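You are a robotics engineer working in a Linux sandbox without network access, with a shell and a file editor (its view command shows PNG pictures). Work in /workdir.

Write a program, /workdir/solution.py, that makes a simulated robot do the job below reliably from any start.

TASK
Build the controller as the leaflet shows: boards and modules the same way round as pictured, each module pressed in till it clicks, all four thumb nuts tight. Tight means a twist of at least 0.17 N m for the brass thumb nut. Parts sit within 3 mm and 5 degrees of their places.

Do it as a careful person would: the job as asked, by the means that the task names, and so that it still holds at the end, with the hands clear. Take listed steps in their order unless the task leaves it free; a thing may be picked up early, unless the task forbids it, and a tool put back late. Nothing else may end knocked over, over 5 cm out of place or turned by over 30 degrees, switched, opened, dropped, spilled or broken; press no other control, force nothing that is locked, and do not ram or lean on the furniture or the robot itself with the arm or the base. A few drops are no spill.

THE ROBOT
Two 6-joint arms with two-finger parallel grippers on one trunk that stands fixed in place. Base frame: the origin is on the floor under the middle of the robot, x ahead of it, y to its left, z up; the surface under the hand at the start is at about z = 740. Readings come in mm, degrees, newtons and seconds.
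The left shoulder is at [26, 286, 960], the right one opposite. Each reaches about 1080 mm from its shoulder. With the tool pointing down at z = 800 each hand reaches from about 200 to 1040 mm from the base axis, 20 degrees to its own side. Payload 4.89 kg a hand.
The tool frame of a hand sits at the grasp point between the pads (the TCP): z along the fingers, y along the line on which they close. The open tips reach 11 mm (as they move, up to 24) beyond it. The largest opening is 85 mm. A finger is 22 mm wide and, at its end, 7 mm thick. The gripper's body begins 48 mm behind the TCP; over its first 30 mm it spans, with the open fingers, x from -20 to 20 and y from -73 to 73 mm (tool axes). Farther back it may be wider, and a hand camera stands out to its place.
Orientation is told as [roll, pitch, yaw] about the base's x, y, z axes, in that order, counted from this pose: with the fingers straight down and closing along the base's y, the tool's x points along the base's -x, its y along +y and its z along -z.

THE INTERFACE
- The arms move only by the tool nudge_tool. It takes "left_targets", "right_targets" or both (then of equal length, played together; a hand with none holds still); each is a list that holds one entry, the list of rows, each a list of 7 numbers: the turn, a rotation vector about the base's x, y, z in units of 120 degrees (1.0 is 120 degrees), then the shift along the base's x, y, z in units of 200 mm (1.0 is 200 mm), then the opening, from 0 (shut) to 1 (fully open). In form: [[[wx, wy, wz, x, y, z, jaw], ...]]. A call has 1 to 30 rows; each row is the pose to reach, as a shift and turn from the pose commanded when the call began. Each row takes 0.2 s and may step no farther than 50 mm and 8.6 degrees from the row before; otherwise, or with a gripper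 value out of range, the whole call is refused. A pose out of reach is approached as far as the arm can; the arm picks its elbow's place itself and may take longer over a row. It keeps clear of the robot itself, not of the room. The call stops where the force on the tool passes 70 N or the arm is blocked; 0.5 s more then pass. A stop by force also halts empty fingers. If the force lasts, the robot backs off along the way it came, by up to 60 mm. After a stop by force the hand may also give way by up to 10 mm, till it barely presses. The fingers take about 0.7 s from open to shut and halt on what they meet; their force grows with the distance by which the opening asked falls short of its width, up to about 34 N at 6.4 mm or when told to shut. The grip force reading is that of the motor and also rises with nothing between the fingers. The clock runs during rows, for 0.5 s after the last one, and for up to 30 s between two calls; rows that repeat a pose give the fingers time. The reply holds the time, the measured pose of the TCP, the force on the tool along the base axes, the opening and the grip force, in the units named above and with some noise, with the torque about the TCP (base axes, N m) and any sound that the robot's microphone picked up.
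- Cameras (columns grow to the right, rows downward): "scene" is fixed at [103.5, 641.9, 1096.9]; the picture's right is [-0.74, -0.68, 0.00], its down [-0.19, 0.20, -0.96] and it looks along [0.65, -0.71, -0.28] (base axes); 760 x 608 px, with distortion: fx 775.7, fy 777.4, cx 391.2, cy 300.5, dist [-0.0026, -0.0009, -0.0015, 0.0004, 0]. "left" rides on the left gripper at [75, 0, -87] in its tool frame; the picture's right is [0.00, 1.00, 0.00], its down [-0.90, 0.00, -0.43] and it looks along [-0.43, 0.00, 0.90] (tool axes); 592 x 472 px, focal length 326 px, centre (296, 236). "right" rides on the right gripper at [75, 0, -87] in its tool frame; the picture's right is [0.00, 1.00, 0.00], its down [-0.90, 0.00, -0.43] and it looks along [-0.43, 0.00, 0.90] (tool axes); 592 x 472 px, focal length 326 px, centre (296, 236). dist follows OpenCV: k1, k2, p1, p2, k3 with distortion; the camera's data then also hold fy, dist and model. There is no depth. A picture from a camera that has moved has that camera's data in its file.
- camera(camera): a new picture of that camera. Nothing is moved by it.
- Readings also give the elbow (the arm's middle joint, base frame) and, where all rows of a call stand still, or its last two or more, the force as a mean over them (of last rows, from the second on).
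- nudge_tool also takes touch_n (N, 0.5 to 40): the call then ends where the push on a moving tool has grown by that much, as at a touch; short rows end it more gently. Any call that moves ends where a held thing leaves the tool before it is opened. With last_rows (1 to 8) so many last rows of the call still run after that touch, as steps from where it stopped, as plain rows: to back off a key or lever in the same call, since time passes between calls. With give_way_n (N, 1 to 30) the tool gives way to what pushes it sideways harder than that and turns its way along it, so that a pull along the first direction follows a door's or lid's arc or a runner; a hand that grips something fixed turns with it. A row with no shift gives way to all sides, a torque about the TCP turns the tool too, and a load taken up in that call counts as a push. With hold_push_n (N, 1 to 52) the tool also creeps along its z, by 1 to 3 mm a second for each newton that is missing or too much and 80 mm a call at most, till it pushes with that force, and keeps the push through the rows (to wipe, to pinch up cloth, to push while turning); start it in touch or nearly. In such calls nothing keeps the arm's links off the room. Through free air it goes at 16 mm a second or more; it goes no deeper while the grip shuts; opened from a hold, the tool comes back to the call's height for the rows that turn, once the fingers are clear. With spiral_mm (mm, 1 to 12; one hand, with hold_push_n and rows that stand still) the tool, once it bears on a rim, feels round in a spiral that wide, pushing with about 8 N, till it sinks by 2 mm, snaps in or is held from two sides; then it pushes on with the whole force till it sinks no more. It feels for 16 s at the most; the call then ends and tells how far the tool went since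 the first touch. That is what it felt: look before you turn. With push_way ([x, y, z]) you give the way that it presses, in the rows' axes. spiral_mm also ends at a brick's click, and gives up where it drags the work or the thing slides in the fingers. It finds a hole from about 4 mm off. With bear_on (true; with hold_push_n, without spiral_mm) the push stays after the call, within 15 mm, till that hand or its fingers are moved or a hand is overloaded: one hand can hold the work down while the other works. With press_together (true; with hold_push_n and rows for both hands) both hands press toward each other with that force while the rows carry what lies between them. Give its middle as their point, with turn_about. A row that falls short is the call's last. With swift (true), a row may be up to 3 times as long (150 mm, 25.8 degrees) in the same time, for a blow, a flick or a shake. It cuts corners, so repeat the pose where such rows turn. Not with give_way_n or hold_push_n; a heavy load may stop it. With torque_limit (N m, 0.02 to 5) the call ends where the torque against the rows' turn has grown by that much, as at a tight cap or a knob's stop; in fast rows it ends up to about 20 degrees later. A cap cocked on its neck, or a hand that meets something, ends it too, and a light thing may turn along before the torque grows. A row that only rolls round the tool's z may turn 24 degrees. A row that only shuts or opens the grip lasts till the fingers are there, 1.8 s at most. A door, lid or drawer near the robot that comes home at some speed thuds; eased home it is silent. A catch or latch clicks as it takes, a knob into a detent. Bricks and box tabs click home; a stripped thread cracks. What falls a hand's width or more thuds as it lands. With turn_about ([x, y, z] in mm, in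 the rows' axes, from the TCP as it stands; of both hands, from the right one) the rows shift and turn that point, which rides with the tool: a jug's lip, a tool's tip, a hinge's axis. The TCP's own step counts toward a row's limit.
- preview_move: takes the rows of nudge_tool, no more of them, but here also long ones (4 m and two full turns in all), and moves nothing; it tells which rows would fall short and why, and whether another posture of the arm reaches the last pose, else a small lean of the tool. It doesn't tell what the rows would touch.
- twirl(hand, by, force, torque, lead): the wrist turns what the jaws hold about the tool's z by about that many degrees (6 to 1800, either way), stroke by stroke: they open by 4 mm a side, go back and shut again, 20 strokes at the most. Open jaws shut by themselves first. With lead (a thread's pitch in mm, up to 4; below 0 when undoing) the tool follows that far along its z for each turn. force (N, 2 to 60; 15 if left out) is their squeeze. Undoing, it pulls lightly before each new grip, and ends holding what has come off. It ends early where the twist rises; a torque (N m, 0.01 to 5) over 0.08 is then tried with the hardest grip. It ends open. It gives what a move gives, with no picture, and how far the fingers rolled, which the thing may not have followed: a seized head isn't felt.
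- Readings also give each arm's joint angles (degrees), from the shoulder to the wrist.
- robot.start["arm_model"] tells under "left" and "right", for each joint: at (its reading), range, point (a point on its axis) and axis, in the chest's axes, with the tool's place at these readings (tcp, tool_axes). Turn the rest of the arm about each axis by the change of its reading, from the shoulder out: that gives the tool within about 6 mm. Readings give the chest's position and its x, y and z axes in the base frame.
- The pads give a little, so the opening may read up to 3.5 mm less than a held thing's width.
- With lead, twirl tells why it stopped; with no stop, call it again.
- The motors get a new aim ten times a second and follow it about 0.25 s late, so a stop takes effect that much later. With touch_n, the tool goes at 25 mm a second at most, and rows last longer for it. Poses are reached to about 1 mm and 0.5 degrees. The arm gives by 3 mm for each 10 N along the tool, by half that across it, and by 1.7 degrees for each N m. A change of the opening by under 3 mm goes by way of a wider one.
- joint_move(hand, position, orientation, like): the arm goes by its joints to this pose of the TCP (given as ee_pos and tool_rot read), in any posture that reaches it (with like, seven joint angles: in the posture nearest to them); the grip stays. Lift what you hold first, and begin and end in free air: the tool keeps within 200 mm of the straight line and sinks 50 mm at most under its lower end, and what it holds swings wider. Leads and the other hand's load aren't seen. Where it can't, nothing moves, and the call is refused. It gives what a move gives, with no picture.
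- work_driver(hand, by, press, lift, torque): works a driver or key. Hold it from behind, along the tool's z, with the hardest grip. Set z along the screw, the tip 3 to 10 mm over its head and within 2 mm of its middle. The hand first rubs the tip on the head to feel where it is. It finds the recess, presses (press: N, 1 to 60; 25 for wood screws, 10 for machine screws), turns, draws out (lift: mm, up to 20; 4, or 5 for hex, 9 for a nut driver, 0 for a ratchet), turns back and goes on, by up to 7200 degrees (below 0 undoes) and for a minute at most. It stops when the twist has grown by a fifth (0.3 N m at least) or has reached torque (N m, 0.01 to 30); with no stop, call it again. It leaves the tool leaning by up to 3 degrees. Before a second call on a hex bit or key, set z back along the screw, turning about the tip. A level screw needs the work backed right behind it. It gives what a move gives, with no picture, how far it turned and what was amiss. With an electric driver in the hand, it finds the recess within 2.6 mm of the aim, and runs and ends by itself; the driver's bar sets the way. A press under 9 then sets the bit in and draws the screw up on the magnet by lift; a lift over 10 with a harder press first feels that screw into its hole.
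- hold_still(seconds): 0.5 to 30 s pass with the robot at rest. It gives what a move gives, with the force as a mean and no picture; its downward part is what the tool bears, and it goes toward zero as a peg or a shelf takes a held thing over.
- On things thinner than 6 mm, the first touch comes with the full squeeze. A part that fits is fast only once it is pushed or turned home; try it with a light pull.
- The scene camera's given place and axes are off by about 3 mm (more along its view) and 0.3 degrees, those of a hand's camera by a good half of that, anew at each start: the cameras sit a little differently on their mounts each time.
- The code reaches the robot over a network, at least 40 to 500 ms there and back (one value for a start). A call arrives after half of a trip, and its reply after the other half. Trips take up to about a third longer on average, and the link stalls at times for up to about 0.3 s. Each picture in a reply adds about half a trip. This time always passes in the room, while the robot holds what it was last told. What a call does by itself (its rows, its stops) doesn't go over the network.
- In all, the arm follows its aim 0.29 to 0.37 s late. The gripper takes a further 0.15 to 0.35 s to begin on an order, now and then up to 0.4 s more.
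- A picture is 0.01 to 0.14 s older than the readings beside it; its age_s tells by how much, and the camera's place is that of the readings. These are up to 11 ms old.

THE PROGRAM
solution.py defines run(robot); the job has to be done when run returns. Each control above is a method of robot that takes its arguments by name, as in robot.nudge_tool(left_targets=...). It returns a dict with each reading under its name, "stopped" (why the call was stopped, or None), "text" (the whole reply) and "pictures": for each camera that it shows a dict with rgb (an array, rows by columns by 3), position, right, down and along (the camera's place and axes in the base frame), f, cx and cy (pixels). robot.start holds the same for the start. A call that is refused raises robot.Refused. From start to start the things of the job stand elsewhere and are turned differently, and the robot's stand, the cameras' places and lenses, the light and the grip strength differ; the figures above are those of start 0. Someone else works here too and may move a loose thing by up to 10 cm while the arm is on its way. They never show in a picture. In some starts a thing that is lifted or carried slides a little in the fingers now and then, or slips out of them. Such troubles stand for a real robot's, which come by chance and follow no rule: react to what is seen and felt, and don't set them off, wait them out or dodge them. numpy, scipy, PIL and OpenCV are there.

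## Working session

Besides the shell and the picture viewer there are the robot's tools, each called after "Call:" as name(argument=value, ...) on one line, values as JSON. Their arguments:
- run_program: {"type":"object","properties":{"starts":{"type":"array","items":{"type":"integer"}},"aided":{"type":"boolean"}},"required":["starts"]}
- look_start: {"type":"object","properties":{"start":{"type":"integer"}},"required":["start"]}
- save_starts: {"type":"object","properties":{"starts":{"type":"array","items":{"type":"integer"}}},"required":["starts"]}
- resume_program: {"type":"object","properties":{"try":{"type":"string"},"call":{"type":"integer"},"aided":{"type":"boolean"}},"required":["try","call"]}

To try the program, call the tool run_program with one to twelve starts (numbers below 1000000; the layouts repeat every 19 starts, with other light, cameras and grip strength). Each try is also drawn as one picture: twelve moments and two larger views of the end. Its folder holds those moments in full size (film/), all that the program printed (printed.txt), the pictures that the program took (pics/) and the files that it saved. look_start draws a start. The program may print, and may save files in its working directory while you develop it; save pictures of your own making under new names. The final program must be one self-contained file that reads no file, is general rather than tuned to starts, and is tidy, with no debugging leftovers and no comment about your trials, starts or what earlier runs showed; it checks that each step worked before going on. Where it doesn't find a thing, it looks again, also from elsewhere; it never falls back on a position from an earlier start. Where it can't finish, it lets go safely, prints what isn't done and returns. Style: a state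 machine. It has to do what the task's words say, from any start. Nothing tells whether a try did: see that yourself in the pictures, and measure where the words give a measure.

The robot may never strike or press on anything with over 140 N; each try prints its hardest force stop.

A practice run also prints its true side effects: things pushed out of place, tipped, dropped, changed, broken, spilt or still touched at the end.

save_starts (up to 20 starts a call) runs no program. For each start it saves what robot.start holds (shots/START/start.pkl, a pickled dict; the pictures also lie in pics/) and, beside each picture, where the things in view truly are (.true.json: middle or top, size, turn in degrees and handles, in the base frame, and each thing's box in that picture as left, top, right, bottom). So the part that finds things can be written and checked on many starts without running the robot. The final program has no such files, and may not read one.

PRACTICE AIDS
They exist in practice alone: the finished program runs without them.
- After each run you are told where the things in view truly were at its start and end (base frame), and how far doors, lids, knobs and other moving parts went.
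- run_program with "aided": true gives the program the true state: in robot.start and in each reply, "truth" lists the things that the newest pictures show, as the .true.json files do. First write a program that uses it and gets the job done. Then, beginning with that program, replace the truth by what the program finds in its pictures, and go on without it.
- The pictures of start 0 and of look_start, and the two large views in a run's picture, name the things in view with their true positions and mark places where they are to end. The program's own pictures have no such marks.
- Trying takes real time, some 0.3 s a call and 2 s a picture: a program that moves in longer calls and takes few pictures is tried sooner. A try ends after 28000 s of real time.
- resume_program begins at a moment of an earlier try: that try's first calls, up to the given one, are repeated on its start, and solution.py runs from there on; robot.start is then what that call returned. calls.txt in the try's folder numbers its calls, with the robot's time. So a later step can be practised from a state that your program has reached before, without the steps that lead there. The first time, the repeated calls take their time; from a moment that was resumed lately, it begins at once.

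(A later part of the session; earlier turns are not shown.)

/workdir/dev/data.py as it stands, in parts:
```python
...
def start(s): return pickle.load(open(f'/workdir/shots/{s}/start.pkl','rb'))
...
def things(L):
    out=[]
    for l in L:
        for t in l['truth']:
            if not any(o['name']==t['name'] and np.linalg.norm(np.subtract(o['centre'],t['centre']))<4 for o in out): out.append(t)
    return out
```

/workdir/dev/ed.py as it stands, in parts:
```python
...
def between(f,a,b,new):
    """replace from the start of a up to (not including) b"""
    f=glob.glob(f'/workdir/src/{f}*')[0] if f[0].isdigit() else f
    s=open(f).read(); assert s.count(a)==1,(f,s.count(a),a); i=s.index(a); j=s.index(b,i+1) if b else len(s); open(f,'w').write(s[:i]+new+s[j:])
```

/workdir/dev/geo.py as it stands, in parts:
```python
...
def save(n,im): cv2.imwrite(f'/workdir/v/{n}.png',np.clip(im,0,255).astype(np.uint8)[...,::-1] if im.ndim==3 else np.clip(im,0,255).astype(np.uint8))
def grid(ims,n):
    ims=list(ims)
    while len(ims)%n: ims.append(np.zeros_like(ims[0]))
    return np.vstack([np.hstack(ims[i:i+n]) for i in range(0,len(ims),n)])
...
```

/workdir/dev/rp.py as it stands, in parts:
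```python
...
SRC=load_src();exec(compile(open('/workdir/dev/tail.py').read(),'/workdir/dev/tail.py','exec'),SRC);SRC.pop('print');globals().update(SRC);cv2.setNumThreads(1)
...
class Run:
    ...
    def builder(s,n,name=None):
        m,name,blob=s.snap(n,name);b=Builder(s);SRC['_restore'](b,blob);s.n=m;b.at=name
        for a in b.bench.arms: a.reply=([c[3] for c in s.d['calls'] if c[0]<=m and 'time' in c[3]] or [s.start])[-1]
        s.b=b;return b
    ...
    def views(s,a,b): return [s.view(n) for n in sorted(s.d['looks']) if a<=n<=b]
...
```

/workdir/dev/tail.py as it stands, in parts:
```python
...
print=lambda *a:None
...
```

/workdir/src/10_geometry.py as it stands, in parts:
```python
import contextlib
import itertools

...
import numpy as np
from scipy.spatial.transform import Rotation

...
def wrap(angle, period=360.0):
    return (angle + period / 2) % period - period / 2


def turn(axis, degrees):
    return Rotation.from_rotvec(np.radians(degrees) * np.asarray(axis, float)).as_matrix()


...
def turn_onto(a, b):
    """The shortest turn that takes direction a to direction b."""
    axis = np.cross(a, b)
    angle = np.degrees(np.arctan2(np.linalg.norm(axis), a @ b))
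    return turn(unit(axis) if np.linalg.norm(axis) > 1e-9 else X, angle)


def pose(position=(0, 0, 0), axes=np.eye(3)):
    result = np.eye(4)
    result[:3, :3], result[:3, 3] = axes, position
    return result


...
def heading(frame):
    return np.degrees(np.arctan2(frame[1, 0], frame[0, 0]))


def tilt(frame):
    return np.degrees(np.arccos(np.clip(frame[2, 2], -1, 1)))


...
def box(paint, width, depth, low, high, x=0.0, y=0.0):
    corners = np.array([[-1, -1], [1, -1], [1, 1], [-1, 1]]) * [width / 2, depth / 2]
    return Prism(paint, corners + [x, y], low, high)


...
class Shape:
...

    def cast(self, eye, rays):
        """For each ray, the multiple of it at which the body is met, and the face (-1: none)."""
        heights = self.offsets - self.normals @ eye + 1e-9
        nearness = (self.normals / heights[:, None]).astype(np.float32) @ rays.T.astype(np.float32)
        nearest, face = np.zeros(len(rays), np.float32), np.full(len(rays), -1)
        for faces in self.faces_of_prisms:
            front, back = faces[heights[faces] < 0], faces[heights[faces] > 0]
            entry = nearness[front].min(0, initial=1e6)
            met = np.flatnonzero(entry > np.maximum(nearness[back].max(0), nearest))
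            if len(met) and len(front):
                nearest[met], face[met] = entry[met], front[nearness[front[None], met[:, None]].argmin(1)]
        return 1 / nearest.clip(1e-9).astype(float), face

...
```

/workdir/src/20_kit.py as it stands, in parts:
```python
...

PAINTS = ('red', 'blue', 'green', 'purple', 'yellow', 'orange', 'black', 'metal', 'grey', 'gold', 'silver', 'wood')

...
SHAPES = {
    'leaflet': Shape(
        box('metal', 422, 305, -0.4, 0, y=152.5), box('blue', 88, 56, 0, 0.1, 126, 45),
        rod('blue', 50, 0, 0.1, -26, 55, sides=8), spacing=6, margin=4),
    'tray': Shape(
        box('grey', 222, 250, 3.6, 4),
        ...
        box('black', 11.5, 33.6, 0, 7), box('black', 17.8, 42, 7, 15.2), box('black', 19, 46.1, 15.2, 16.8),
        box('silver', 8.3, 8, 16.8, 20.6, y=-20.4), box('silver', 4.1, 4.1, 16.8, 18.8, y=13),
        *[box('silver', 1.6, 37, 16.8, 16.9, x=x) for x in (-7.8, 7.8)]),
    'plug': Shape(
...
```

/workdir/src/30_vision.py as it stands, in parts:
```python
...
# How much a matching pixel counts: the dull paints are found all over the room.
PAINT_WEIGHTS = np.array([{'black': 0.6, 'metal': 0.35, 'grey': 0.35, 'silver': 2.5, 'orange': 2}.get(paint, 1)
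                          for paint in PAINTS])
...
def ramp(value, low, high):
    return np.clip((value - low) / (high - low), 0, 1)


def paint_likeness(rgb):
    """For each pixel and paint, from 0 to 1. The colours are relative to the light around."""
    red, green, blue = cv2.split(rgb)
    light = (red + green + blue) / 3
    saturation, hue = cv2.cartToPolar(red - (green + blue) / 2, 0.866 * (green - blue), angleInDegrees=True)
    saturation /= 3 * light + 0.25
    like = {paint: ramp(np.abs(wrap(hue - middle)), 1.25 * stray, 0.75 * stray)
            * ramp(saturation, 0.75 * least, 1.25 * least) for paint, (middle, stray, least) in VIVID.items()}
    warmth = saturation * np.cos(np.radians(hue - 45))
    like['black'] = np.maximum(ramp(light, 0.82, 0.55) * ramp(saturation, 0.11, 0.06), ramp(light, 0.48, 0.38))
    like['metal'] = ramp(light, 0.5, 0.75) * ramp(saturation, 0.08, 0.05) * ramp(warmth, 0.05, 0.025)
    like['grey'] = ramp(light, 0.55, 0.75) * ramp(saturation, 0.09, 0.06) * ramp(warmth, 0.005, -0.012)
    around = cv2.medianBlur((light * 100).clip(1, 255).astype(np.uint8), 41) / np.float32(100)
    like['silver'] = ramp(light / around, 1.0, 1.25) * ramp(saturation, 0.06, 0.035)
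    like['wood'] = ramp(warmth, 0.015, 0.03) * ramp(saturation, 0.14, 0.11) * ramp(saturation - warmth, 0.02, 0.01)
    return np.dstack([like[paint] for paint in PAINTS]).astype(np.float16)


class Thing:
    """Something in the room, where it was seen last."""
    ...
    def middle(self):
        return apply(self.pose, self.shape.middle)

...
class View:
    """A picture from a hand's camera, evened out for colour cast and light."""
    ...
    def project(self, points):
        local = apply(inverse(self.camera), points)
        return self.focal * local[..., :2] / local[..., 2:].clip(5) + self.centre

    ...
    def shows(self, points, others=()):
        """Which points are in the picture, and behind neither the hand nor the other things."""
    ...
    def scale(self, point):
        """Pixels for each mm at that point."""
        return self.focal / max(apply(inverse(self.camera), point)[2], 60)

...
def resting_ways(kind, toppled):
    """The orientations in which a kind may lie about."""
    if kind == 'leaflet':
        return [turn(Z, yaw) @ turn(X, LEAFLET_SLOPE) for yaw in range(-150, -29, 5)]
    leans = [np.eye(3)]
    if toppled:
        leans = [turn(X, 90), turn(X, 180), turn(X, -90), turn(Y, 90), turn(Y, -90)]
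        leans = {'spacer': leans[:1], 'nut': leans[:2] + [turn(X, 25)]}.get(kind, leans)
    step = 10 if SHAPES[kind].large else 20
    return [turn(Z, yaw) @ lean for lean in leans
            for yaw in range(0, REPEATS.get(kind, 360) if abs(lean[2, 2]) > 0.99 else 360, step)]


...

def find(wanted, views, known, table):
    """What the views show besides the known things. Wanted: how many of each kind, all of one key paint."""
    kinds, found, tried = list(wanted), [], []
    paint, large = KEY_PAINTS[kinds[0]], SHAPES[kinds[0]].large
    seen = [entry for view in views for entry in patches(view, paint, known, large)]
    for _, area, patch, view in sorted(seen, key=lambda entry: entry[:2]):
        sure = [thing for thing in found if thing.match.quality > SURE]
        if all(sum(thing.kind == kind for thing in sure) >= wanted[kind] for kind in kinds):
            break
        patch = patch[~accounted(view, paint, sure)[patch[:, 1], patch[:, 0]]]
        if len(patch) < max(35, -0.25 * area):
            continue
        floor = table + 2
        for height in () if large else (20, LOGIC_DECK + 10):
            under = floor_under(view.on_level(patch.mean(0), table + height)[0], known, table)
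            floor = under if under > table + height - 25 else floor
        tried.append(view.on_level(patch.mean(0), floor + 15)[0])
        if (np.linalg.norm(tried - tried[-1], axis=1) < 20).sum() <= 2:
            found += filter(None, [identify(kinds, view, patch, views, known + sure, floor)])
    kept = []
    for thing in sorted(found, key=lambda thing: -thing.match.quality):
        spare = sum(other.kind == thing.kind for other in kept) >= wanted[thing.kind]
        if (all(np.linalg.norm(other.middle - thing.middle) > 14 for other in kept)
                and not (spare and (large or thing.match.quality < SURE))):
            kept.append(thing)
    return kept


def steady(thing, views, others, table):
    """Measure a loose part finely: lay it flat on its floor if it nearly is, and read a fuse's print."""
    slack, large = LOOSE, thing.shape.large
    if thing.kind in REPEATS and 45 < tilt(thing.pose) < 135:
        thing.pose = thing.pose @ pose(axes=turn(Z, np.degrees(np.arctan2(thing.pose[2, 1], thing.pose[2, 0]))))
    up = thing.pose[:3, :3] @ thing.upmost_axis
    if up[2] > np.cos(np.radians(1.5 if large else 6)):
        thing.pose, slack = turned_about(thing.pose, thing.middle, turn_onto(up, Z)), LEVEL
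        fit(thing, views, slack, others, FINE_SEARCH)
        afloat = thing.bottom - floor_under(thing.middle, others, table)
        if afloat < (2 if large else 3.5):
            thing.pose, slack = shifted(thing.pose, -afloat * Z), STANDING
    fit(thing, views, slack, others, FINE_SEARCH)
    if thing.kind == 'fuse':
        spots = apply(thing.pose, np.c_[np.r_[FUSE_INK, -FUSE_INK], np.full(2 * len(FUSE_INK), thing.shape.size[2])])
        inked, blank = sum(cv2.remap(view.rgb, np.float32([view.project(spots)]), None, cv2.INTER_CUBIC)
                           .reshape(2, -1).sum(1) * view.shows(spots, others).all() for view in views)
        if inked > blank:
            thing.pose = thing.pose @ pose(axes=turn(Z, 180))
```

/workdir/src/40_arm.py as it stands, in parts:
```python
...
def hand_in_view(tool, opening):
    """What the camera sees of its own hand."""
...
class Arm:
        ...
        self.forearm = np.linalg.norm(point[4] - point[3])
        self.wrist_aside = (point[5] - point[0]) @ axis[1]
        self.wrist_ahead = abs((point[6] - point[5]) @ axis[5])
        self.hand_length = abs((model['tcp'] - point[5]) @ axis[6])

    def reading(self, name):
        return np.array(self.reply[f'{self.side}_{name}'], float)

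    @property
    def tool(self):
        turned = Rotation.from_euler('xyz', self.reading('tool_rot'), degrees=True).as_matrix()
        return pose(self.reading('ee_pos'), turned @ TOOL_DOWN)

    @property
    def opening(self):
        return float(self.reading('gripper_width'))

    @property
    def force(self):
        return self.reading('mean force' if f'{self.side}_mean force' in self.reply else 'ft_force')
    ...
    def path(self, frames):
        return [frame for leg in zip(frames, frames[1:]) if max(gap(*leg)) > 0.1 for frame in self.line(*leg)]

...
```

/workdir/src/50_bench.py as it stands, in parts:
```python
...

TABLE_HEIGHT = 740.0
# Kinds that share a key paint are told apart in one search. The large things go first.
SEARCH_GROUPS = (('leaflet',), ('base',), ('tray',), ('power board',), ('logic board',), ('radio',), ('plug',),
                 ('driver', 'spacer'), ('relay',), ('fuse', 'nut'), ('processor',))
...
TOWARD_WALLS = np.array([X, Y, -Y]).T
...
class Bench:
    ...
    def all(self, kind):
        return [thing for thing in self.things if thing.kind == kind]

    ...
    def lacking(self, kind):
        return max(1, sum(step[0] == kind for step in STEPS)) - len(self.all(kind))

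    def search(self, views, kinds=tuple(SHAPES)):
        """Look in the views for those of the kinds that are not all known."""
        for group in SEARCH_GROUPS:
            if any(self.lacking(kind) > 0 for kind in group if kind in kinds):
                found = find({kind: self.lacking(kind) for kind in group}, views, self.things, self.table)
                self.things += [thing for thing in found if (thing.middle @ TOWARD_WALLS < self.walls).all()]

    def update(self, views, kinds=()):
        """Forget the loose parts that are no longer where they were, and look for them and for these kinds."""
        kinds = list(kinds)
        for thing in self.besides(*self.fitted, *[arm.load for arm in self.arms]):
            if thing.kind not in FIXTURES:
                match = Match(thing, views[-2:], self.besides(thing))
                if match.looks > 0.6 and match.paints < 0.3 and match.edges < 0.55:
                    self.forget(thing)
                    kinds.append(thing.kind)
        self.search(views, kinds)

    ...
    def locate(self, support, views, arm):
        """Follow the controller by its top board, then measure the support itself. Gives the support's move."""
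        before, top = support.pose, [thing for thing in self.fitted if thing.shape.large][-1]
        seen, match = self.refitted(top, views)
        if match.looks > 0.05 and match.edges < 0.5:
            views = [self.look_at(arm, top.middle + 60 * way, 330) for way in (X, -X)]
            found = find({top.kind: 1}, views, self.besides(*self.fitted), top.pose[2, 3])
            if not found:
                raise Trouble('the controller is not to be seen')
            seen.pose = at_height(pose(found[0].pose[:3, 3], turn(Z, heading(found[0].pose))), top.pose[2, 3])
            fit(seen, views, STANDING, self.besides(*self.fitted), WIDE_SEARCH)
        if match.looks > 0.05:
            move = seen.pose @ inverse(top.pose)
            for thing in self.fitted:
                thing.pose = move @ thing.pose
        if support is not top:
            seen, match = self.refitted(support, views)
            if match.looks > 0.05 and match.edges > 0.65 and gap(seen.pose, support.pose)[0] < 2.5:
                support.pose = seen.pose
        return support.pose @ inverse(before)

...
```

View /workdir/start0/pics/000_scene.png

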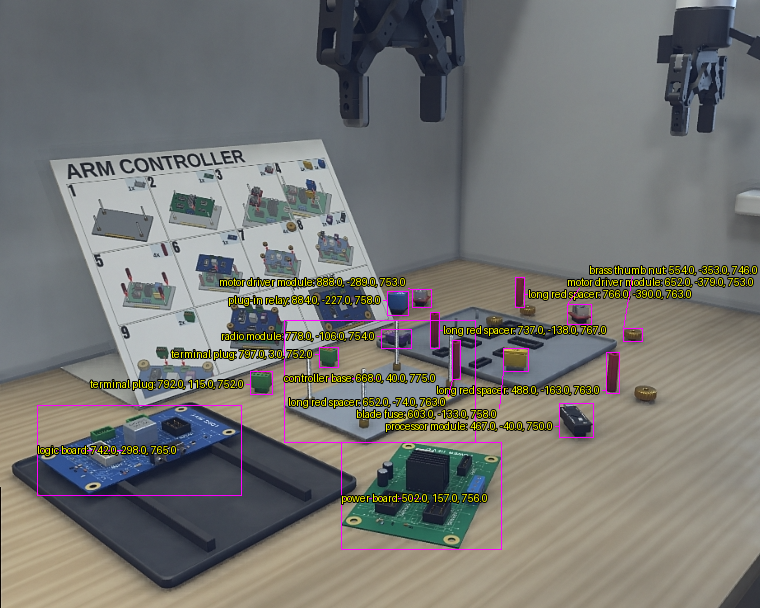

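```bash
cd /workdir && cat dev/vis.py dev/data.py dev/geo.py | head -90; cat /tmp/t.py | head -40
```

```text
from dev.geo import *
from dev.data import *
import sys,time
SRC=load_src();globals().update(SRC)
np.set_printoptions(suppress=True,linewidth=200)
def mkview(l,mt):
    v=View(l['pic'],hand_in_view(l['tool'],l['opening']),pose(mt[l['side']][:3],turn(mt[l['side']][3:],1)));v.raw=l['pic']['rgb'];return v
COL=np.array([(255,0,0),(0,0,255),(0,170,0),(170,0,200),(255,255,0),(255,120,0),(0,0,0),(200,255,255),(130,130,150),(255,150,200),(0,255,255),(150,110,70)])
def labels(v):
    p=v.paints.astype(np.float32)*np.r_[[1]*7,.9,.95,.8,1.5,.9];im=np.where(p.max(2)[...,None]>.4,COL[p.argmax(2)],255);im[~v.free]//=2;return im
def draw(v,things,k=1):
    im=up(v.raw.copy(),k)
    for t in things:
        i,_=t.shape.edges(apply(inverse(t.pose),v.camera[:3,3]));P=apply(t.pose,t.shape.points[i]);uv=((v.project(P[v.shows(P)])+.5)*k).astype(int)
        im[uv[:,1],uv[:,0]]=(0,255,255)
        if t.shape.large or k>2: im[uv[:,1]+1,uv[:,0]]=im[uv[:,1],uv[:,0]+1]=(255,0,255)
    return im
def zoom(v,t,r=40,k=4,things=None):
    u=(v.project(t.middle)*k).clip(0,v.size*k-1);return cv2.getRectSubPix(draw(v,things if things is not None else [t],k),(2*r*k,2*r*k),(round(u[0])+.5,round(u[1])+.5))
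import glob,pickle,numpy as np,types,os
def load_src(upto='99'):
    g={}
    for f in sorted(glob.glob('/workdir/src/*.py')):
        if os.path.basename(f)[:2]<=upto: exec(compile(open(f).read(),f,'exec'),g)
    return g
LOGS={int(f.split('start')[1].split('/')[0]):f for f in glob.glob('/workdir/runs/00[78]_start*/log.pkl')}
def log(s): return pickle.load(open(LOGS[s],'rb'))
def start(s): return pickle.load(open(f'/workdir/shots/{s}/start.pkl','rb'))
KIND={'controller base':'base','power board':'power board','logic board':'logic board','long red spacer':'spacer','motor driver module':'driver','plug-in relay':'relay','blade fuse':'fuse','processor module':'processor','radio module':'radio','terminal plug':'plug','brass thumb nut':'nut'}
def things(L):
    out=[]
    for l in L:
        for t in l['truth']:
            if not any(o['name']==t['name'] and np.linalg.norm(np.subtract(o['centre'],t['centre']))<4 for o in out): out.append(t)
    return out
import numpy as np, pickle
def ray(c,u,v):
    d=np.array(c['along'])+(u-c['cx'])/c['f']*np.array(c['right'])+(v-c['cy'])/c.get('fy',c['f'])*np.array(c['down'])
    return d/np.linalg.norm(d)
def hit(c,u,v,val,ax=2):
    d=ray(c,u,v);p=np.array(c['position']);return p+d*(val-p[ax])/d[ax]
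def proj(c,P):
    q=np.asarray(P,float)-c['position'];z=q@c['along']
    return np.stack([c['cx']+c['f']*(q@c['right'])/z,c['cy']+c.get('fy',c['f'])*(q@c['down'])/z],-1)
import cv2,glob,json,os
def ld(f):
    return list(pickle.load(open(f,'rb'))['pictures'].values())[0]
def save(n,im): cv2.imwrite(f'/workdir/v/{n}.png',np.clip(im,0,255).astype(np.uint8)[...,::-1] if im.ndim==3 else np.clip(im,0,255).astype(np.uint8))
def grid(ims,n):
    ims=list(ims)
    while len(ims)%n: ims.append(np.zeros_like(ims[0]))
    return np.vstack([np.hstack(ims[i:i+n]) for i in range(0,len(ims),n)])
def up(im,k): return cv2.resize(im,None,fx=k,fy=k,interpolation=cv2.INTER_CUBIC)
def ortho(c,ctr,yaw,z,w,h,ppm):
    a=np.radians(yaw);xs=(np.arange(int(w*ppm))-w*ppm/2)/ppm;ys=-(np.arange(int(h*ppm))-h*ppm/2)/ppm
    X,Y=np.meshgrid(xs,ys)
    P=np.stack([ctr[0]+X*np.cos(a)-Y*np.sin(a),ctr[1]+X*np.sin(a)+Y*np.cos(a),z+0*X],-1)
    uv=proj(c,P).astype(np.float32)
    return cv2.remap(c['rgb'],uv[...,0]-.5,uv[...,1]-.5,cv2.INTER_CUBIC)
def crop(c,P,r,k):
    u,v=proj(c,P);return up(cv2.getRectSubPix(c['rgb'],(2*r,2*r),(float(round(u))+.5,float(round(v))+.5)),k)
from dev.rp import *
r=Run(0);b=r.builder(552,'look_nearby');B=b.bench;V=r.views(553,557);v=V[0]
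p=[e for e in patches(v,'black',B.things,False) if len(e[2])==1219][0][2]
G=guesses('processor',False,v,p,740);print(len(G),[(round(s),round(heading(t.pose))) for s,t in G])
ims=[]
def show(v,t,o=()):
    u=v.project(t.middle).astype(int).clip(36,v.size-36);w=np.s_[u[1]-35:u[1]+35,u[0]-35:u[0]+35]
    ims.append(np.vstack([up(v.raw[w],2),cv2.resize(labels(v)[w].astype(np.uint8),None,fx=2,fy=2,interpolation=0)]))
    px,pa,_=v.render(t,1);ok=v.shows(_);px,pa=px[ok],pa[ok];print([round(float(v.paints[px[pa==i,1],px[pa==i,0],i].mean()),2) for i in (6,10)],fm(Match(t,[v])))
t=Thing('processor',pose([513,6,740],turn(Z,-5)));fit(t,[v],STANDING);show(v,t)
for d in sorted(glob.glob('runs/01[12]*')):
    r=Run(d.split('/')[-1]);n=next(s[0] for s in r.d['snaps'] if s[1]=='approach');n0=next(s[0] for s in r.d['snaps'] if s[1]=='sweep');b=r.builder(n);c=[x for x in r.start['truth'] if 'proc' in x['name']][0]
    if c['tilt']>20: continue
    t=Thing('processor',pose(np.array(c['centre'])-10*Z,turn(Z,c['yaw'])));V=[v for v in r.views(n0+1,n) if v.shows(apply(t.pose,t.shape.corners)).all()];print(d[-11:],len(V),[round(gap(x.pose,t.pose)[0]) for x in b.bench.all('processor')],end=' ')
    if V: fit(t,V,STANDING);show(V[0],t)
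save('a',grid(ims,6))
```

```bash
cd /workdir && grep -n "DONE 1[45]" runs/012_start0/trace.txt runs/012_start17/trace.txt runs/012_start8/trace.txt; awk '/DONE 15/{f=1} f' runs/012_start0/trace.txt | cut -c1-220 | head -50; echo; awk '/DONE 15/{f=1} f' runs/012_start17/trace.txt | cut -c1-220 | head -30
```

```text
runs/012_start0/trace.txt:192:DONE 14 radio t=1393
runs/012_start17/trace.txt:581:DONE 14 radio t=4029
runs/012_start8/trace.txt:209:DONE 14 radio t=1548
```

```bash
cd /workdir && export OMP_NUM_THREADS=1 && cat > dev/sets.py <<'E'
"""view sets with known things and truth: for name in NAMES: views,known,table,truth=load(name)"""
from dev.rp import *
from dev.data import LOGS,log,things,KIND
NAMES=[f'L{s}' for s in sorted(LOGS)]+[d.split('/')[-1] for d in sorted(glob.glob('/workdir/runs/01[12]*'))]+['drop0']
def mkview(l,mt):
    v=View(l['pic'],hand_in_view(l['tool'],l['opening']),pose(mt[l['side']][:3],turn(mt[l['side']][3:],1)));v.raw=l['pic']['rgb'];return v
def load(name):
    if name[0]=='L':
        s=int(name[1:]);L=log(s);mt=pickle.load(open('/workdir/dev/fitted.pkl','rb'))[s][0]
        vs=[mkview(l,mt) for l in L if l['tag'] in('over','survey')];f=f'/workdir/dev/known{s}.pkl'
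        if not os.path.exists(f):
            known=[]
            for kinds in SEARCH_GROUPS[:-1]: known+=find({k:dict(plug=2,driver=2,spacer=4,nut=4).get(k,1) for k in kinds},vs[:2] if kinds[0] in('leaflet','base') else vs,known,740)
            pickle.dump([(t.kind,t.pose) for t in known],open(f,'wb'))
        T=json.load(open(f'/workdir/shots/{s}/pics/000_scene.true.json'))['things']
        T=T+[t for t in things(L) if not any(o['name']==t['name'] and np.linalg.norm(np.subtract(o['centre'],t['centre']))<6 for o in T)]
        return vs[2:],[Thing(*t) for t in pickle.load(open(f,'rb'))],740,T
    if name=='drop0':
        r=Run('012_start0');b=r.builder(552,'look_nearby');V=r.views(553,557)
        return V,[t for t in b.bench.things if t.kind!='processor'],b.bench.table,r.calls[V[0].n][3]['truth']
    r=Run(name);n=next(s[0] for s in r.d['snaps'] if s[1]=='approach');n0=next(s[0] for s in r.d['snaps'] if s[1]=='sweep');b=r.builder(n)
    return r.views(n0+1,n),[t for t in b.bench.things if t.kind!='processor'],b.bench.table,r.start['truth']
E
cat > /tmp/t.py <<'E'
from dev.sets import *
def one(name):
    V,known,table,T=load(name);c=[x for x in T if 'proc' in x['name']]
    if not c: return name+' no truth',[]
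    c=c[0];P=np.array(c['centre']);ims=[]
    for v in sorted([v for v in V if v.shows(P[None]).all()],key=lambda v:-v.scale(P))[:2]:
        u=v.project(P).astype(int).clip(41,v.size-41);w=np.s_[u[1]-40:u[1]+40,u[0]-40:u[0]+40]
        im=up(v.raw[w],2);cv2.putText(im,name.replace('_start','/'),(2,12),0,.45,(255,0,0));ims.append(im)
    return f'{name} {c["centre"]} {c["yaw"]} {c["tilt"]} n={len(V)}',ims[:1]
import multiprocessing as mp
I=[]
for o,ims in mp.Pool(2).imap(one,NAMES): print(o);I+=ims
save('a',grid(I,8))
E
time python /tmp/t.py
```

```text
L1 [741.0, 92.0, 750.0] 167.0 0 n=8
L2 [577.0, -284.0, 754.0] -57.0 0 n=8
L3 [628.0, -424.0, 750.0] 40.0 0 n=8
L4 [1027.0, -255.0, 750.0] 112.0 0 n=8
L5 [527.0, -120.0, 750.0] 93.0 0 n=8
L6 [533.0, -302.0, 750.0] -84.0 0 n=8
L7 [960.0, -341.0, 750.0] 130.0 0 n=8
L8 [757.0, -262.0, 754.0] 119.0 0 n=8
L10 [613.0, -90.0, 754.0] 74.0 0 n=8
L12 [408.0, -199.0, 750.0] 112.0 0 n=8
L13 [758.0, -190.0, 754.0] 93.0 0 n=8
L14 [513.0, -275.0, 750.0] 161.0 0 n=8
L15 [698.0, -69.0, 750.0] -70.0 0 n=8
L16 [595.0, -66.0, 752.0] -169.0 5 n=8
L17 [829.0, -192.0, 749.0] -10.0 87 n=8
L18 [637.0, -315.0, 754.0] -156.0 0 n=8
011_start0 [467.0, -40.0, 750.0] 51.0 0 n=8
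011_start1 [741.0, 92.0, 750.0] 167.0 0 n=9
011_start17 [829.0, -192.0, 749.0] -10.0 87 n=9
011_start2 [577.0, -284.0, 754.0] -57.0 0 n=9
011_start3 [628.0, -424.0, 750.0] 40.0 0 n=12
011_start4 [1027.0, -255.0, 750.0] 112.0 0 n=10
011_start6 [533.0, -302.0, 750.0] -84.0 0 n=9
011_start8 [757.0, -262.0, 754.0] 119.0 0 n=9
012_start0 [467.0, -40.0, 750.0] 51.0 0 n=8
012_start17 [829.0, -192.0, 749.0] -10.0 87 n=9
012_start4 [1027.0, -255.0, 750.0] 112.0 0 n=10
012_start8 [757.0, -262.0, 754.0] 119.0 0 n=9
drop0 [513.0, 6.0, 750.0] -5.0 62 n=2
real	1m28.963s
user	2m53.072s
sys	0m1.519s
```

View /workdir/v/a.png

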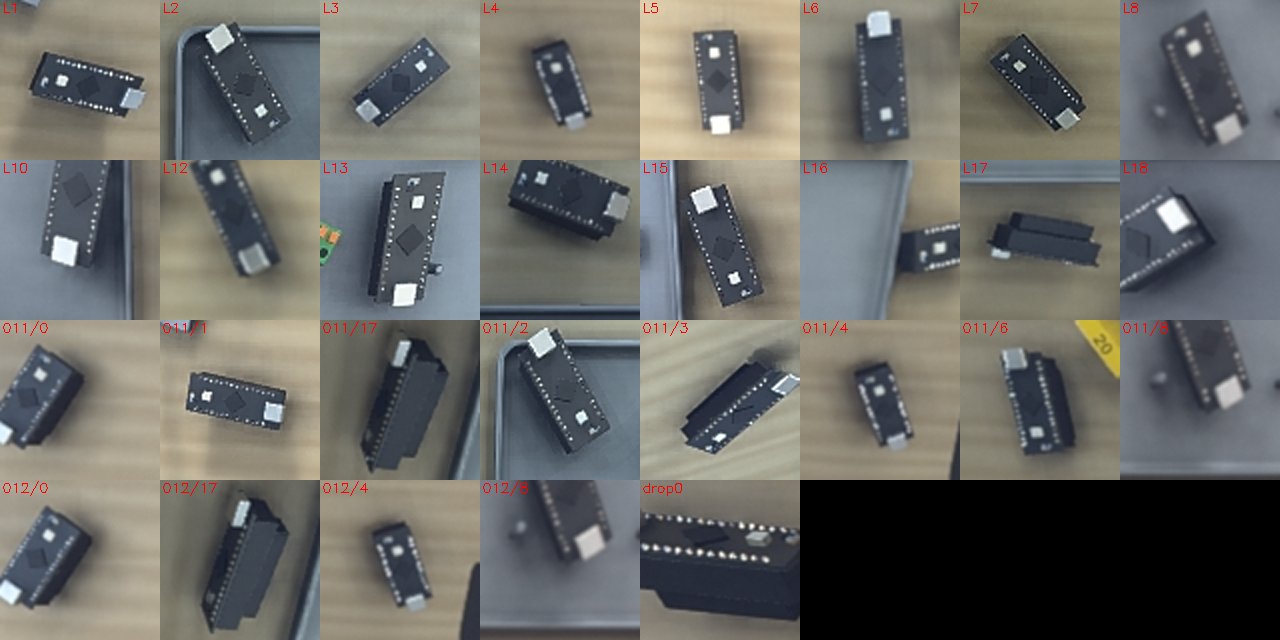

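```bash
cd /workdir && export OMP_NUM_THREADS=1 && cat > /tmp/t.py <<'E'
from dev.sets import *
from scipy.spatial import ConvexHull
def rests(shape):
    planes=np.unique(ConvexHull(shape.corners).equations.round(3),axis=0)
    vol=np.array([cv2.contourArea(np.float32(p.outline))*(p.high-p.low) for p in shape.prisms]);c=vol@[p.corners.mean(0) for p in shape.prisms]/vol.sum()
    d=planes[:,:3]@c+planes[:,3];feet=c-d[:,None]*planes[:,:3]
    return [(-p[:3].round(2),round(np.degrees(np.arccos(-p[2]))),round(-x,1)) for p,f,x in zip(planes,feet,d) if (planes[:,:3]@f+planes[:,3]).max()<0.05]
for k in ('driver','fuse','relay','radio','processor','plug'): print(k,[(a.tolist(),b,c) for a,b,c in rests(SHAPES[k])])
def one(name):
    V,known,table,T=load(name);c=[x for x in T if 'proc' in x['name']][0];P=np.array(c['centre']);ims=[]
    for v in sorted([v for v in V if v.shows(P[None]).all()],key=lambda v:-v.scale(P))[:1]:
        light=v.rgb.mean(2);op=cv2.morphologyEx(light,cv2.MORPH_OPEN,np.ones((7,7)));s=cv2.dilate(ramp(light-op,0.07,0.18)*ramp(op,0.85,0.65),np.ones((3,3)))
        u=v.project(P).astype(int).clip(61,v.size-61);w=np.s_[u[1]-60:u[1]+60,u[0]-60:u[0]+60]
        im=v.raw[w].copy();im2=im*(1-s[w][...,None])+s[w][...,None]*np.array([255,0,0]);cv2.putText(im,name.replace('_start','/'),(2,12),0,.45,(255,0,0));ims.append(np.hstack([im,im2]))
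    return ims
import multiprocessing as mp
I=[]
for ims in mp.Pool(2).imap(one,NAMES): I+=ims
save('a',grid(I,6))
E
time python /tmp/t.py
```

```text
driver [([0.86, 0.0, 0.51], 59, np.float64(16.8)), ([0.73, -0.0, -0.68], 133, np.float64(13.8)), ([-0.0, 0.98, -0.21], 102, np.float64(11.4)), ([0.0, 0.86, 0.51], 60, np.float64(12.1)), ([0.0, 0.0, 1.0], 0, np.float64(12.4)), ([-0.0, -0.0, -1.0], 180, np.float64(12.7)), ([-0.0, -0.86, 0.51], 60, np.float64(12.1)), ([0.0, -0.98, -0.21], 102, np.float64(11.4)), ([-0.86, 0.0, 0.51], 59, np.float64(14.4)), ([-0.97, -0.0, -0.25], 105, np.float64(13.7))]
fuse [([1.0, 0.0, 0.04], 88, np.float64(14.1)), ([0.0, 1.0, 0.02], 89, np.float64(4.3)), ([0.0, 0.0, 1.0], 0, np.float64(16.3)), ([-0.0, -0.0, -1.0], 180, np.float64(11.4)), ([-0.0, -1.0, 0.02], 89, np.float64(4.3)), ([-1.0, 0.0, 0.04], 88, np.float64(14.1))]
relay [([1.0, 0.0, 0.0], 90, np.float64(14.0)), ([1.0, 0.0, -0.0], 90, np.float64(13.9)), ([0.1, -0.0, -1.0], 174, np.float64(16.1)), ([-0.0, 1.0, -0.0], 90, np.float64(10.4)), ([0.0, 1.0, -0.0], 90, np.float64(10.4)), ([0.0, 0.0, 1.0], 0, np.float64(18.7)), ([-0.0, -1.0, -0.0], 90, np.float64(10.4)), ([-0.0, -1.0, -0.0], 90, np.float64(10.4)), ([-1.0, -0.0, -0.0], 90, np.float64(13.8)), ([-1.0, 0.0, -0.0], 90, np.float64(13.8))]
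radio [([0.96, -0.0, 0.26], 75, np.float64(9.3)), ([0.96, 0.0, 0.28], 74, np.float64(9.4)), ([0.6, -0.0, -0.8], 144, np.float64(11.6)), ([0.0, 0.97, 0.24], 76, np.float64(13.3)), ([0.0, 0.95, 0.31], 72, np.float64(13.2)), ([0.0, 0.83, -0.56], 124, np.float64(15.8)), ([0.0, 0.0, 1.0], 0, np.float64(10.3)), ([-0.0, -0.0, -1.0], 180, np.float64(9.3)), ([-0.0, -0.16, -0.99], 170, np.float64(9.4)), ([0.0, -0.88, 0.48], 61, np.float64(14.5)), ([-0.6, -0.0, -0.8], 144, np.float64(11.6)), ([-0.96, -0.0, 0.28], 74, np.float64(9.4)), ([-0.96, 0.0, 0.26], 75, np.float64(9.3))]
processor [([1.0, -0.0, 0.07], 86, np.float64(9.1)), ([0.91, 0.0, 0.41], 66, np.float64(9.3)), ([0.58, -0.0, -0.82], 145, np.float64(11.0)), ([0.0, 0.86, 0.51], 59, np.float64(19.2)), ([0.0, 0.0, 1.0], 0, np.float64(10.0)), ([-0.0, -0.06, -1.0], 176, np.float64(9.7)), ([-0.58, -0.0, -0.82], 145, np.float64(11.0)), ([-0.91, 0.0, 0.41], 66, np.float64(9.3)), ([-1.0, 0.0, 0.07], 86, np.float64(9.1))]
plug [([1.0, 0.0, -0.0], 90, np.float64(10.4)), ([-0.0, 1.0, -0.0], 90, np.float64(6.3)), ([0.0, 0.0, 1.0], 0, np.float64(13.1)), ([-0.0, -0.26, -0.97], 165, np.float64(10.8)), ([0.0, -1.0, 0.0], 90, np.float64(6.5)), ([-1.0, -0.0, -0.0], 90, np.float64(10.4))]
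real	0m17.562s
user	0m28.872s
sys	0m2.388s
```

View /workdir/v/a.png

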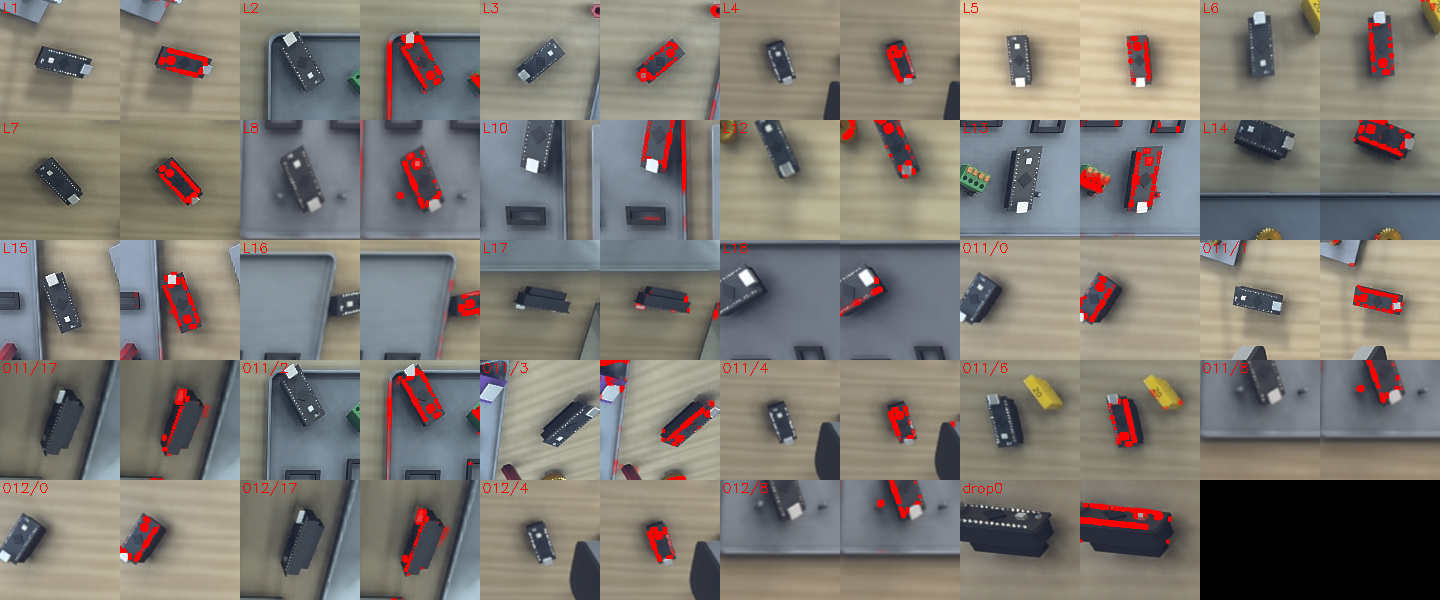

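```bash
cd /workdir && export OMP_NUM_THREADS=1 && cat > /tmp/t.py <<'E'
from dev.rp import *
r=Run('012_start0')
tw=[c for c in r.d['calls'] if c[1]=='twirl']
print(tw[1][3]['text'][:400]);print({k:v for k,v in tw[1][3].items() if k not in('text','truth') and 'joint' not in k and 'chest' not in k})
for name in ('012_start0','012_start8','012_start17','012_start4'):
    r=Run(name)
    for c in r.d['calls']:
        if c[1]=='twirl': s=c[2]['hand'];print(name[4:],c[0],c[3]['fingers rolled'],str(c[3]['stopped'])[:90],c[3][s+'_ee_pos'][2],c[3].get('heard'))
r=Run('012_start0');n=[s[0] for s in r.d['snaps'] if s[1]=='start_nut'][0]
for i in range(n-1,n+7):
    c=r.calls[i];s='left' if 'left_targets' in c[2] else 'right';print(i,c[3].get(s+'_ee_pos'),c[3].get(s+'_ft_force'),c[3].get(s+'_mean force'),c[3].get(s+'_moment'))
E
python /tmp/t.py; cat runs/01[12]*/trace.txt | grep "hold #" | sed -E 's/.*hold #[0-9]+ ([a-z ]+) (TAKEN)? d.* m ([0-9.]+),([0-9.]+).*/\1,\3,\4/' | python -c "
import sys,collections,numpy as np
D=collections.defaultdict(list)
for l in sys.stdin:
    k,p,e=l.split(',');D[k].append((float(p),float(e)))
for k,v in D.items(): print(k,len(v),np.percentile(v,[0,10,50],axis=0).T.round(2).tolist())"
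```

```text
time: 759.3
left_ee_pos: [381.1, 335.3, 1048.3]
left_tool_rot: [0.1, -0.2, 0.1]
left_ft_force: [-0.1, 0.6, -0.7]
left_mean force: [0.08, -0.07, -0.02]
left_moment: [0.01, -0.04, 0.0]
left_gripper_width: 30.1
left_gripper_force: 0.0
left_joint angles: [-8.9, -25.9, 0.0, 123.5, 97.9, 90.1, -8.8]
left_elbow: [-122.3, 385.5, 1342.2]
right_ee_pos: [709.1, 113.1, 831.9]
right_tool_rot: [-0.2, 0.2, 35.0]
{'stopped': 'the twist at the wrist rose to the torque asked for', 'time': 759.3, 'left_ee_pos': [381.1, 335.3, 1048.3], 'left_tool_rot': [0.1, -0.2, 0.1], 'left_ft_force': [-0.1, 0.6, -0.7], 'left_mean force': [0.08, -0.07, -0.02], 'left_moment': [0.01, -0.04, 0.0], 'left_gripper_width': 30.1, 'left_gripper_force': 0.0, 'left_elbow': [-122.3, 385.5, 1342.2], 'right_ee_pos': [709.1, 113.1, 831.9], 'right_tool_rot': [-0.2, 0.2, 35.0], 'right_ft_force': [0.1, 0.7, -0.3], 'right_mean force': [0.07, 0.04, -0.12], 'right_moment': [-0.02, -0.01, -0.02], 'right_gripper_width': 35.2, 'right_gripper_force': 0.1, 'right_elbow': [363.9, -236.4, 1193.6], 'fingers rolled': 824.0, 'strokes': 7}
start0 368 1080.0 None 835.9 None
start0 374 824.0 the twist at the wrist rose to the torque asked for 831.9 None
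start0 411 1080.0 None 833.4 None
start0 417 824.0 the twist at the wrist rose to the torque asked for 832.4 None
start0 454 1080.0 None 833.9 None
start0 460 824.0 the twist at the wrist rose to the torque asked for 832.3 None
start0 497 1080.0 None 836.4 None
start0 503 824.0 the twist at the wrist rose to the torque asked for 835.9 None
start8 377 1080.0 None 834.4 None
start8 380 875.0 the twist at the wrist rose to the torque asked for 833.3 None
start8 417 1080.0 None 834.2 None
start8 423 798.0 the twist at the wrist rose to the torque asked for 834.2 None
start8 473 1080.0 None 838.4 None
start8 479 823.0 the twist at the wrist rose to the torque asked for 834.9 None
start8 538 1080.0 None 835.2 None
start8 544 823.0 the twist at the wrist rose to the torque asked for 831.6 None
start17 375 1080.0 None 835.8 None
start17 381 824.0 the twist at the wrist rose to the torque asked for 833.7 None
start17 418 1080.0 None 834.1 None
start17 424 798.0 the twist at the wrist rose to the torque asked for 832.2 None
start17 459 1080.0 None 834.7 None
start17 465 875.0 the twist at the wrist rose to the torque asked for 831.9 None
start17 503 1080.0 None 834.9 None
start17 509 823.0 the twist at the wrist rose to the torque asked for 833.6 None
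352 [710.2, 110.8, 843.8] [0.5, -1.1, -0.5] None [0.05, 0.01, -0.02]
353 [709.3, 111.5, 843.6] [-0.5, -0.7, -0.5] None [-0.02, 0.01, 0.0]
354 [709.6, 111.9, 837.8] [1.2, 2.8, 1.4] [1.94, 2.66, 1.57] [-0.02, -0.01, -0.03]
355 [709.6, 111.9, 837.8] [1.3, 1.4, 4.4] [1.23, 1.38, 4.58] [-0.06, -0.02, -0.04]
356 [708.3, 112.1, 837.1] [0.1, 3.8, 5.7] None [0.04, -0.02, 0.03]
357 [708.8, 112.3, 836.7] [0.4, 3.5, 6.0] None [0.04, 0.0, -0.01]
358 [708.7, 112.3, 836.7] [2.5, 2.5, 0.1] None [0.07, 0.0, 0.02]
359 [708.8, 112.3, 836.7] [-0.4, 0.9, -0.8] [0.24, 0.02, 0.15] [0.02, 0.0, 0.04]
power board 14 [[0.85, 0.86, 0.88], [0.61, 0.66, 0.82]]
driver 25 [[0.56, 0.56, 0.65], [0.47, 0.65, 0.75]]
fuse 17 [[0.28, 0.42, 0.59], [0.3, 0.51, 0.78]]
relay 12 [[0.68, 0.72, 0.8], [0.66, 0.73, 0.8]]
spacer 51 [[0.66, 0.72, 0.91], [0.22, 0.48, 0.66]]
logic board 13 [[0.76, 0.77, 0.79], [0.57, 0.6, 0.77]]
nut 18 [[0.52, 0.64, 0.69], [0.43, 0.45, 0.56]]
radio 51 [[0.64, 0.81, 0.89], [0.42, 0.61, 0.72]]
processor 1 [[0.61, 0.61, 0.61], [0.63, 0.63, 0.63]]
```

```bash
cd /workdir && export OMP_NUM_THREADS=1 && cat > /tmp/e.py <<'E'
from dev.ed import *
sub('10','from scipy.spatial.transform','from scipy.spatial import ConvexHull\nfrom scipy.spatial.transform')
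sub('10','''    def cast(self, eye, rays):''','''    @functools.cached_property
    def rests(self):
        """The directions that point up when the body rests on a floor, the steadiest first."""
        planes = ConvexHull(self.corners).equations
        centre = np.average([prism.corners.mean(0) for prism in self.prisms], 0,
                            [np.ptp(prism.corners, axis=0).prod() for prism in self.prisms])
        heights, ups = -planes @ np.r_[centre, 1], []
        for index in np.argsort(heights):
            up = -planes[index, :3]
            stands = (planes @ np.r_[centre - heights[index] * up, 1]).max() < 0.05
            if stands and all(up @ other < np.cos(np.radians(8)) for other in ups):
                ups.append(up)
        return ups

    def cast(self, eye, rays):''')
sub('10','import itertools','import functools\nimport itertools')
sub('20',"""PAINTS = ('red', 'blue', 'green', 'purple', 'yellow', 'orange', 'black', 'metal', 'grey', 'gold', 'silver', 'wood')""",
"""PAINTS = ('red', 'blue', 'green', 'purple', 'yellow', 'orange', 'black', 'metal', 'grey', 'gold', 'silver', 'wood',
          'solder')""")
sub('20',"""box('silver', 4.1, 4.1, 16.8, 18.8, y=13),
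        *[box('silver', 1.6, 37""","""box('silver', 4.1, 4.1, 16.8, 18.8, y=13),
        *[box('solder', 1.6, 37""")
sub('30',"""PAINT_WEIGHTS = np.array([{'black': 0.6, 'metal': 0.35, 'grey': 0.35, 'silver': 2.5, 'orange': 2}.get(paint, 1)""",
"""PAINT_WEIGHTS = np.array([{'black': 0.6, 'metal': 0.35, 'grey': 0.35, 'silver': 1.5, 'orange': 2}.get(paint, 1)""")
between('30',"    around = cv2.medianBlur","    like['wood']","""    ground = cv2.morphologyEx(light, cv2.MORPH_OPEN, np.ones((7, 7)))
    like['solder'] = cv2.dilate(ramp(light - ground, 0.07, 0.18) * ramp(ground, 0.85, 0.65), np.ones((3, 3)))
    like['silver'] = (ramp(light - cv2.erode(light, np.ones((19, 19))), 0.3, 0.5) * ramp(light, 0.7, 0.9)
                      * ramp(saturation, 0.06, 0.035))
""")
sub('30','''    @property
    def upmost_axis(self):
        return max((X, Y, Z, -X, -Y, -Z), key=self.pose[2, :3].dot)
''','''    @property
    def nearest_rest(self):
        return max(self.shape.rests, key=self.pose[2, :3].dot)
''')
between('30',"    leans = [np.eye(3)]","    step = 10 if","""    leans = [np.eye(3)]
    if toppled:
        leans = [turn_onto(up, Z) for up in SHAPES[kind].rests if up[2] < 0.9]
        leans = {'spacer': [turn(X, 90)], 'nut': [turn(X, angle) for angle in (25, 90, 180)]}.get(kind, leans)
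""")
sub('30','thing.pose[:3, :3] @ thing.upmost_axis','thing.pose[:3, :3] @ thing.nearest_rest')
sub('30','''def find(wanted, views, known, table):
    """What the views show besides the known things. Wanted: how many of each kind, all of one key paint."""
''','''def find(wanted, views, known, table, on_table):
    """What the views show besides the known things. Wanted: how many of each kind, all of one key paint."""
''')
sub('30',"        if (np.linalg.norm(tried - tried[-1], axis=1) < 20).sum() <= 2:","        if on_table(tried[-1]) and (np.linalg.norm(tried - tried[-1], axis=1) < 20).sum() <= 2:")
between('50',"                found = find({kind: self.lacking(kind)","    def update","""                wanted = {kind: self.lacking(kind) for kind in group}
                self.things += find(wanted, views, self.things, self.table, self.on_table)

    def on_table(self, point):
        return point[0] > TRUNK_FRONT and (point @ TOWARD_WALLS < self.walls).all()

""")
sub('50',"TABLE_HEIGHT = 740.0\n","TABLE_HEIGHT = 740.0\nTRUNK_FRONT = 220.0\n")
sub('50',"top.pose[2, 3])\n            if not found","top.pose[2, 3], self.on_table)\n            if not found")
sub('/workdir/dev/rp.py',"(150,110,70)])","(150,110,70),(255,0,255)])");sub('/workdir/dev/rp.py',"1.5,.9]","1.5,.9,1.1]")
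E
python /tmp/e.py; cat > dev/tproc.py <<'E'
from dev.sets import *
WALLS={}
def one(name):
    V,known,table,T=load(name);c=[x for x in T if 'proc' in x['name']][0];P=np.array(c['centre']);C=[];idf=identify
    def id2(*a):
        t=idf(*a);C.append(t);return t
    SRC['identify']=id2;t0=time.process_time()
    F=find({'processor':1},V,known,table,lambda p:220<p[0]<1150 and p[1]>-640);SRC['identify']=idf
    d=lambda t:f'[{"*" if t in F else ""}{np.linalg.norm(t.middle-P):.0f}mm'+(f' y{wrap(heading(t.pose)-c["yaw"]):.0f}' if np.linalg.norm(t.middle-P)<30 else f' {t.middle.round()}')+f' t{tilt(t.pose):.0f} {t.match.paints:.2f},{t.match.edges:.2f},l{t.match.looks:.1f} q{t.match.quality:.2f}]'
    return f'{name} t{c["tilt"]} {time.process_time()-t0:.0f}s n{len(C)} '+' '.join(d(t) for t in C if t)
import multiprocessing as mp
if __name__=='__main__':
    for o in mp.Pool(2).imap(one,sys.argv[1:] or NAMES): print(o)
E
time python -m dev.tproc
```

```text
L1 t0 1s n3 [*3mm y-1 t2 0.85,0.87,l2.6 q0.74]
L2 t0 1s n3 [*2mm y0 t2 0.85,0.77,l3.0 q0.65]
L3 t0 2s n4 [*1mm y-1 t1 0.83,0.90,l2.0 q0.75]
L4 t0 1s n2 [*1mm y1 t1 0.80,0.80,l2.2 q0.64]
L5 t0 1s n2 [*2mm y-0 t0 0.88,0.87,l2.2 q0.76]
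L6 t0 0s n1 [*1mm y0 t1 0.84,0.83,l2.9 q0.70]
L7 t0 1s n3 [*2mm y0 t1 0.89,0.88,l2.8 q0.78]
L8 t0 1s n3 [*1mm y1 t5 0.76,0.78,l3.0 q0.59]
L10 t0 2s n4 [*2mm y0 t2 0.86,0.81,l2.6 q0.70]
L12 t0 2s n4 [*1mm y0 t0 0.78,0.83,l2.9 q0.65]
L13 t0 0s n1 [*1mm y0 t0 0.84,0.87,l2.0 q0.72]
L14 t0 3s n6 [*1mm y-0 t2 0.80,0.85,l2.7 q0.68]
L15 t0 1s n2 [*2mm y0 t2 0.91,0.87,l3.0 q0.79]
L16 t5 2s n3 [*1mm y1 t2 0.88,0.84,l2.4 q0.74]
L17 t87 1s n2 [*2mm y12 t85 0.88,0.67,l2.2 q0.59]
L18 t0 12s n24 [1mm y0 t2 0.66,0.73,l2.7 q0.48] [*1mm y-0 t3 0.66,0.75,l2.7 q0.49]
011_start0 t0 0s n1 [*1mm y1 t1 0.75,0.75,l1.9 q0.57]
011_start1 t0 2s n4 [*1mm y-1 t2 0.84,0.86,l2.9 q0.73]
011_start17 t87 23s n49 
011_start2 t0 3s n5 [*2mm y0 t0 0.75,0.82,l3.0 q0.62]
011_start3 t0 1s n3 [*2mm y-0 t1 0.85,0.89,l3.0 q0.76]
011_start4 t0 3s n6 [546mm [839. 257. 755.] t173 0.92,0.64,l2.0 q0.32] [*1mm y0 t1 0.83,0.85,l2.0 q0.70]
011_start6 t0 3s n4 [*1mm y0 t2 0.82,0.85,l2.0 q0.70]
011_start8 t0 23s n47 [2mm y0 t1 0.76,0.69,l2.6 q0.52] [*2mm y-0 t2 0.72,0.75,l2.6 q0.54]
012_start0 t0 1s n2 [2mm y-1 t10 0.61,0.45,l1.9 q0.27] [*1mm y0 t3 0.76,0.77,l2.0 q0.59]
012_start17 t87 26s n53 
012_start4 t0 2s n5 [545mm [838. 256. 757.] t174 0.92,0.56,l2.0 q0.29] [*1mm y0 t2 0.83,0.85,l2.0 q0.71]
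012_start8 t0 22s n49 [*2mm y0 t2 0.69,0.50,l2.5 q0.35] [227mm [893. -80. 751.] t64 0.74,0.45,l1.0 q0.29]
drop0 t62 0s n1 [*1mm y-3 t65 0.83,0.75,l1.8 q0.62]
real	1m33.240s
user	2m43.710s
sys	0m1.110s
```

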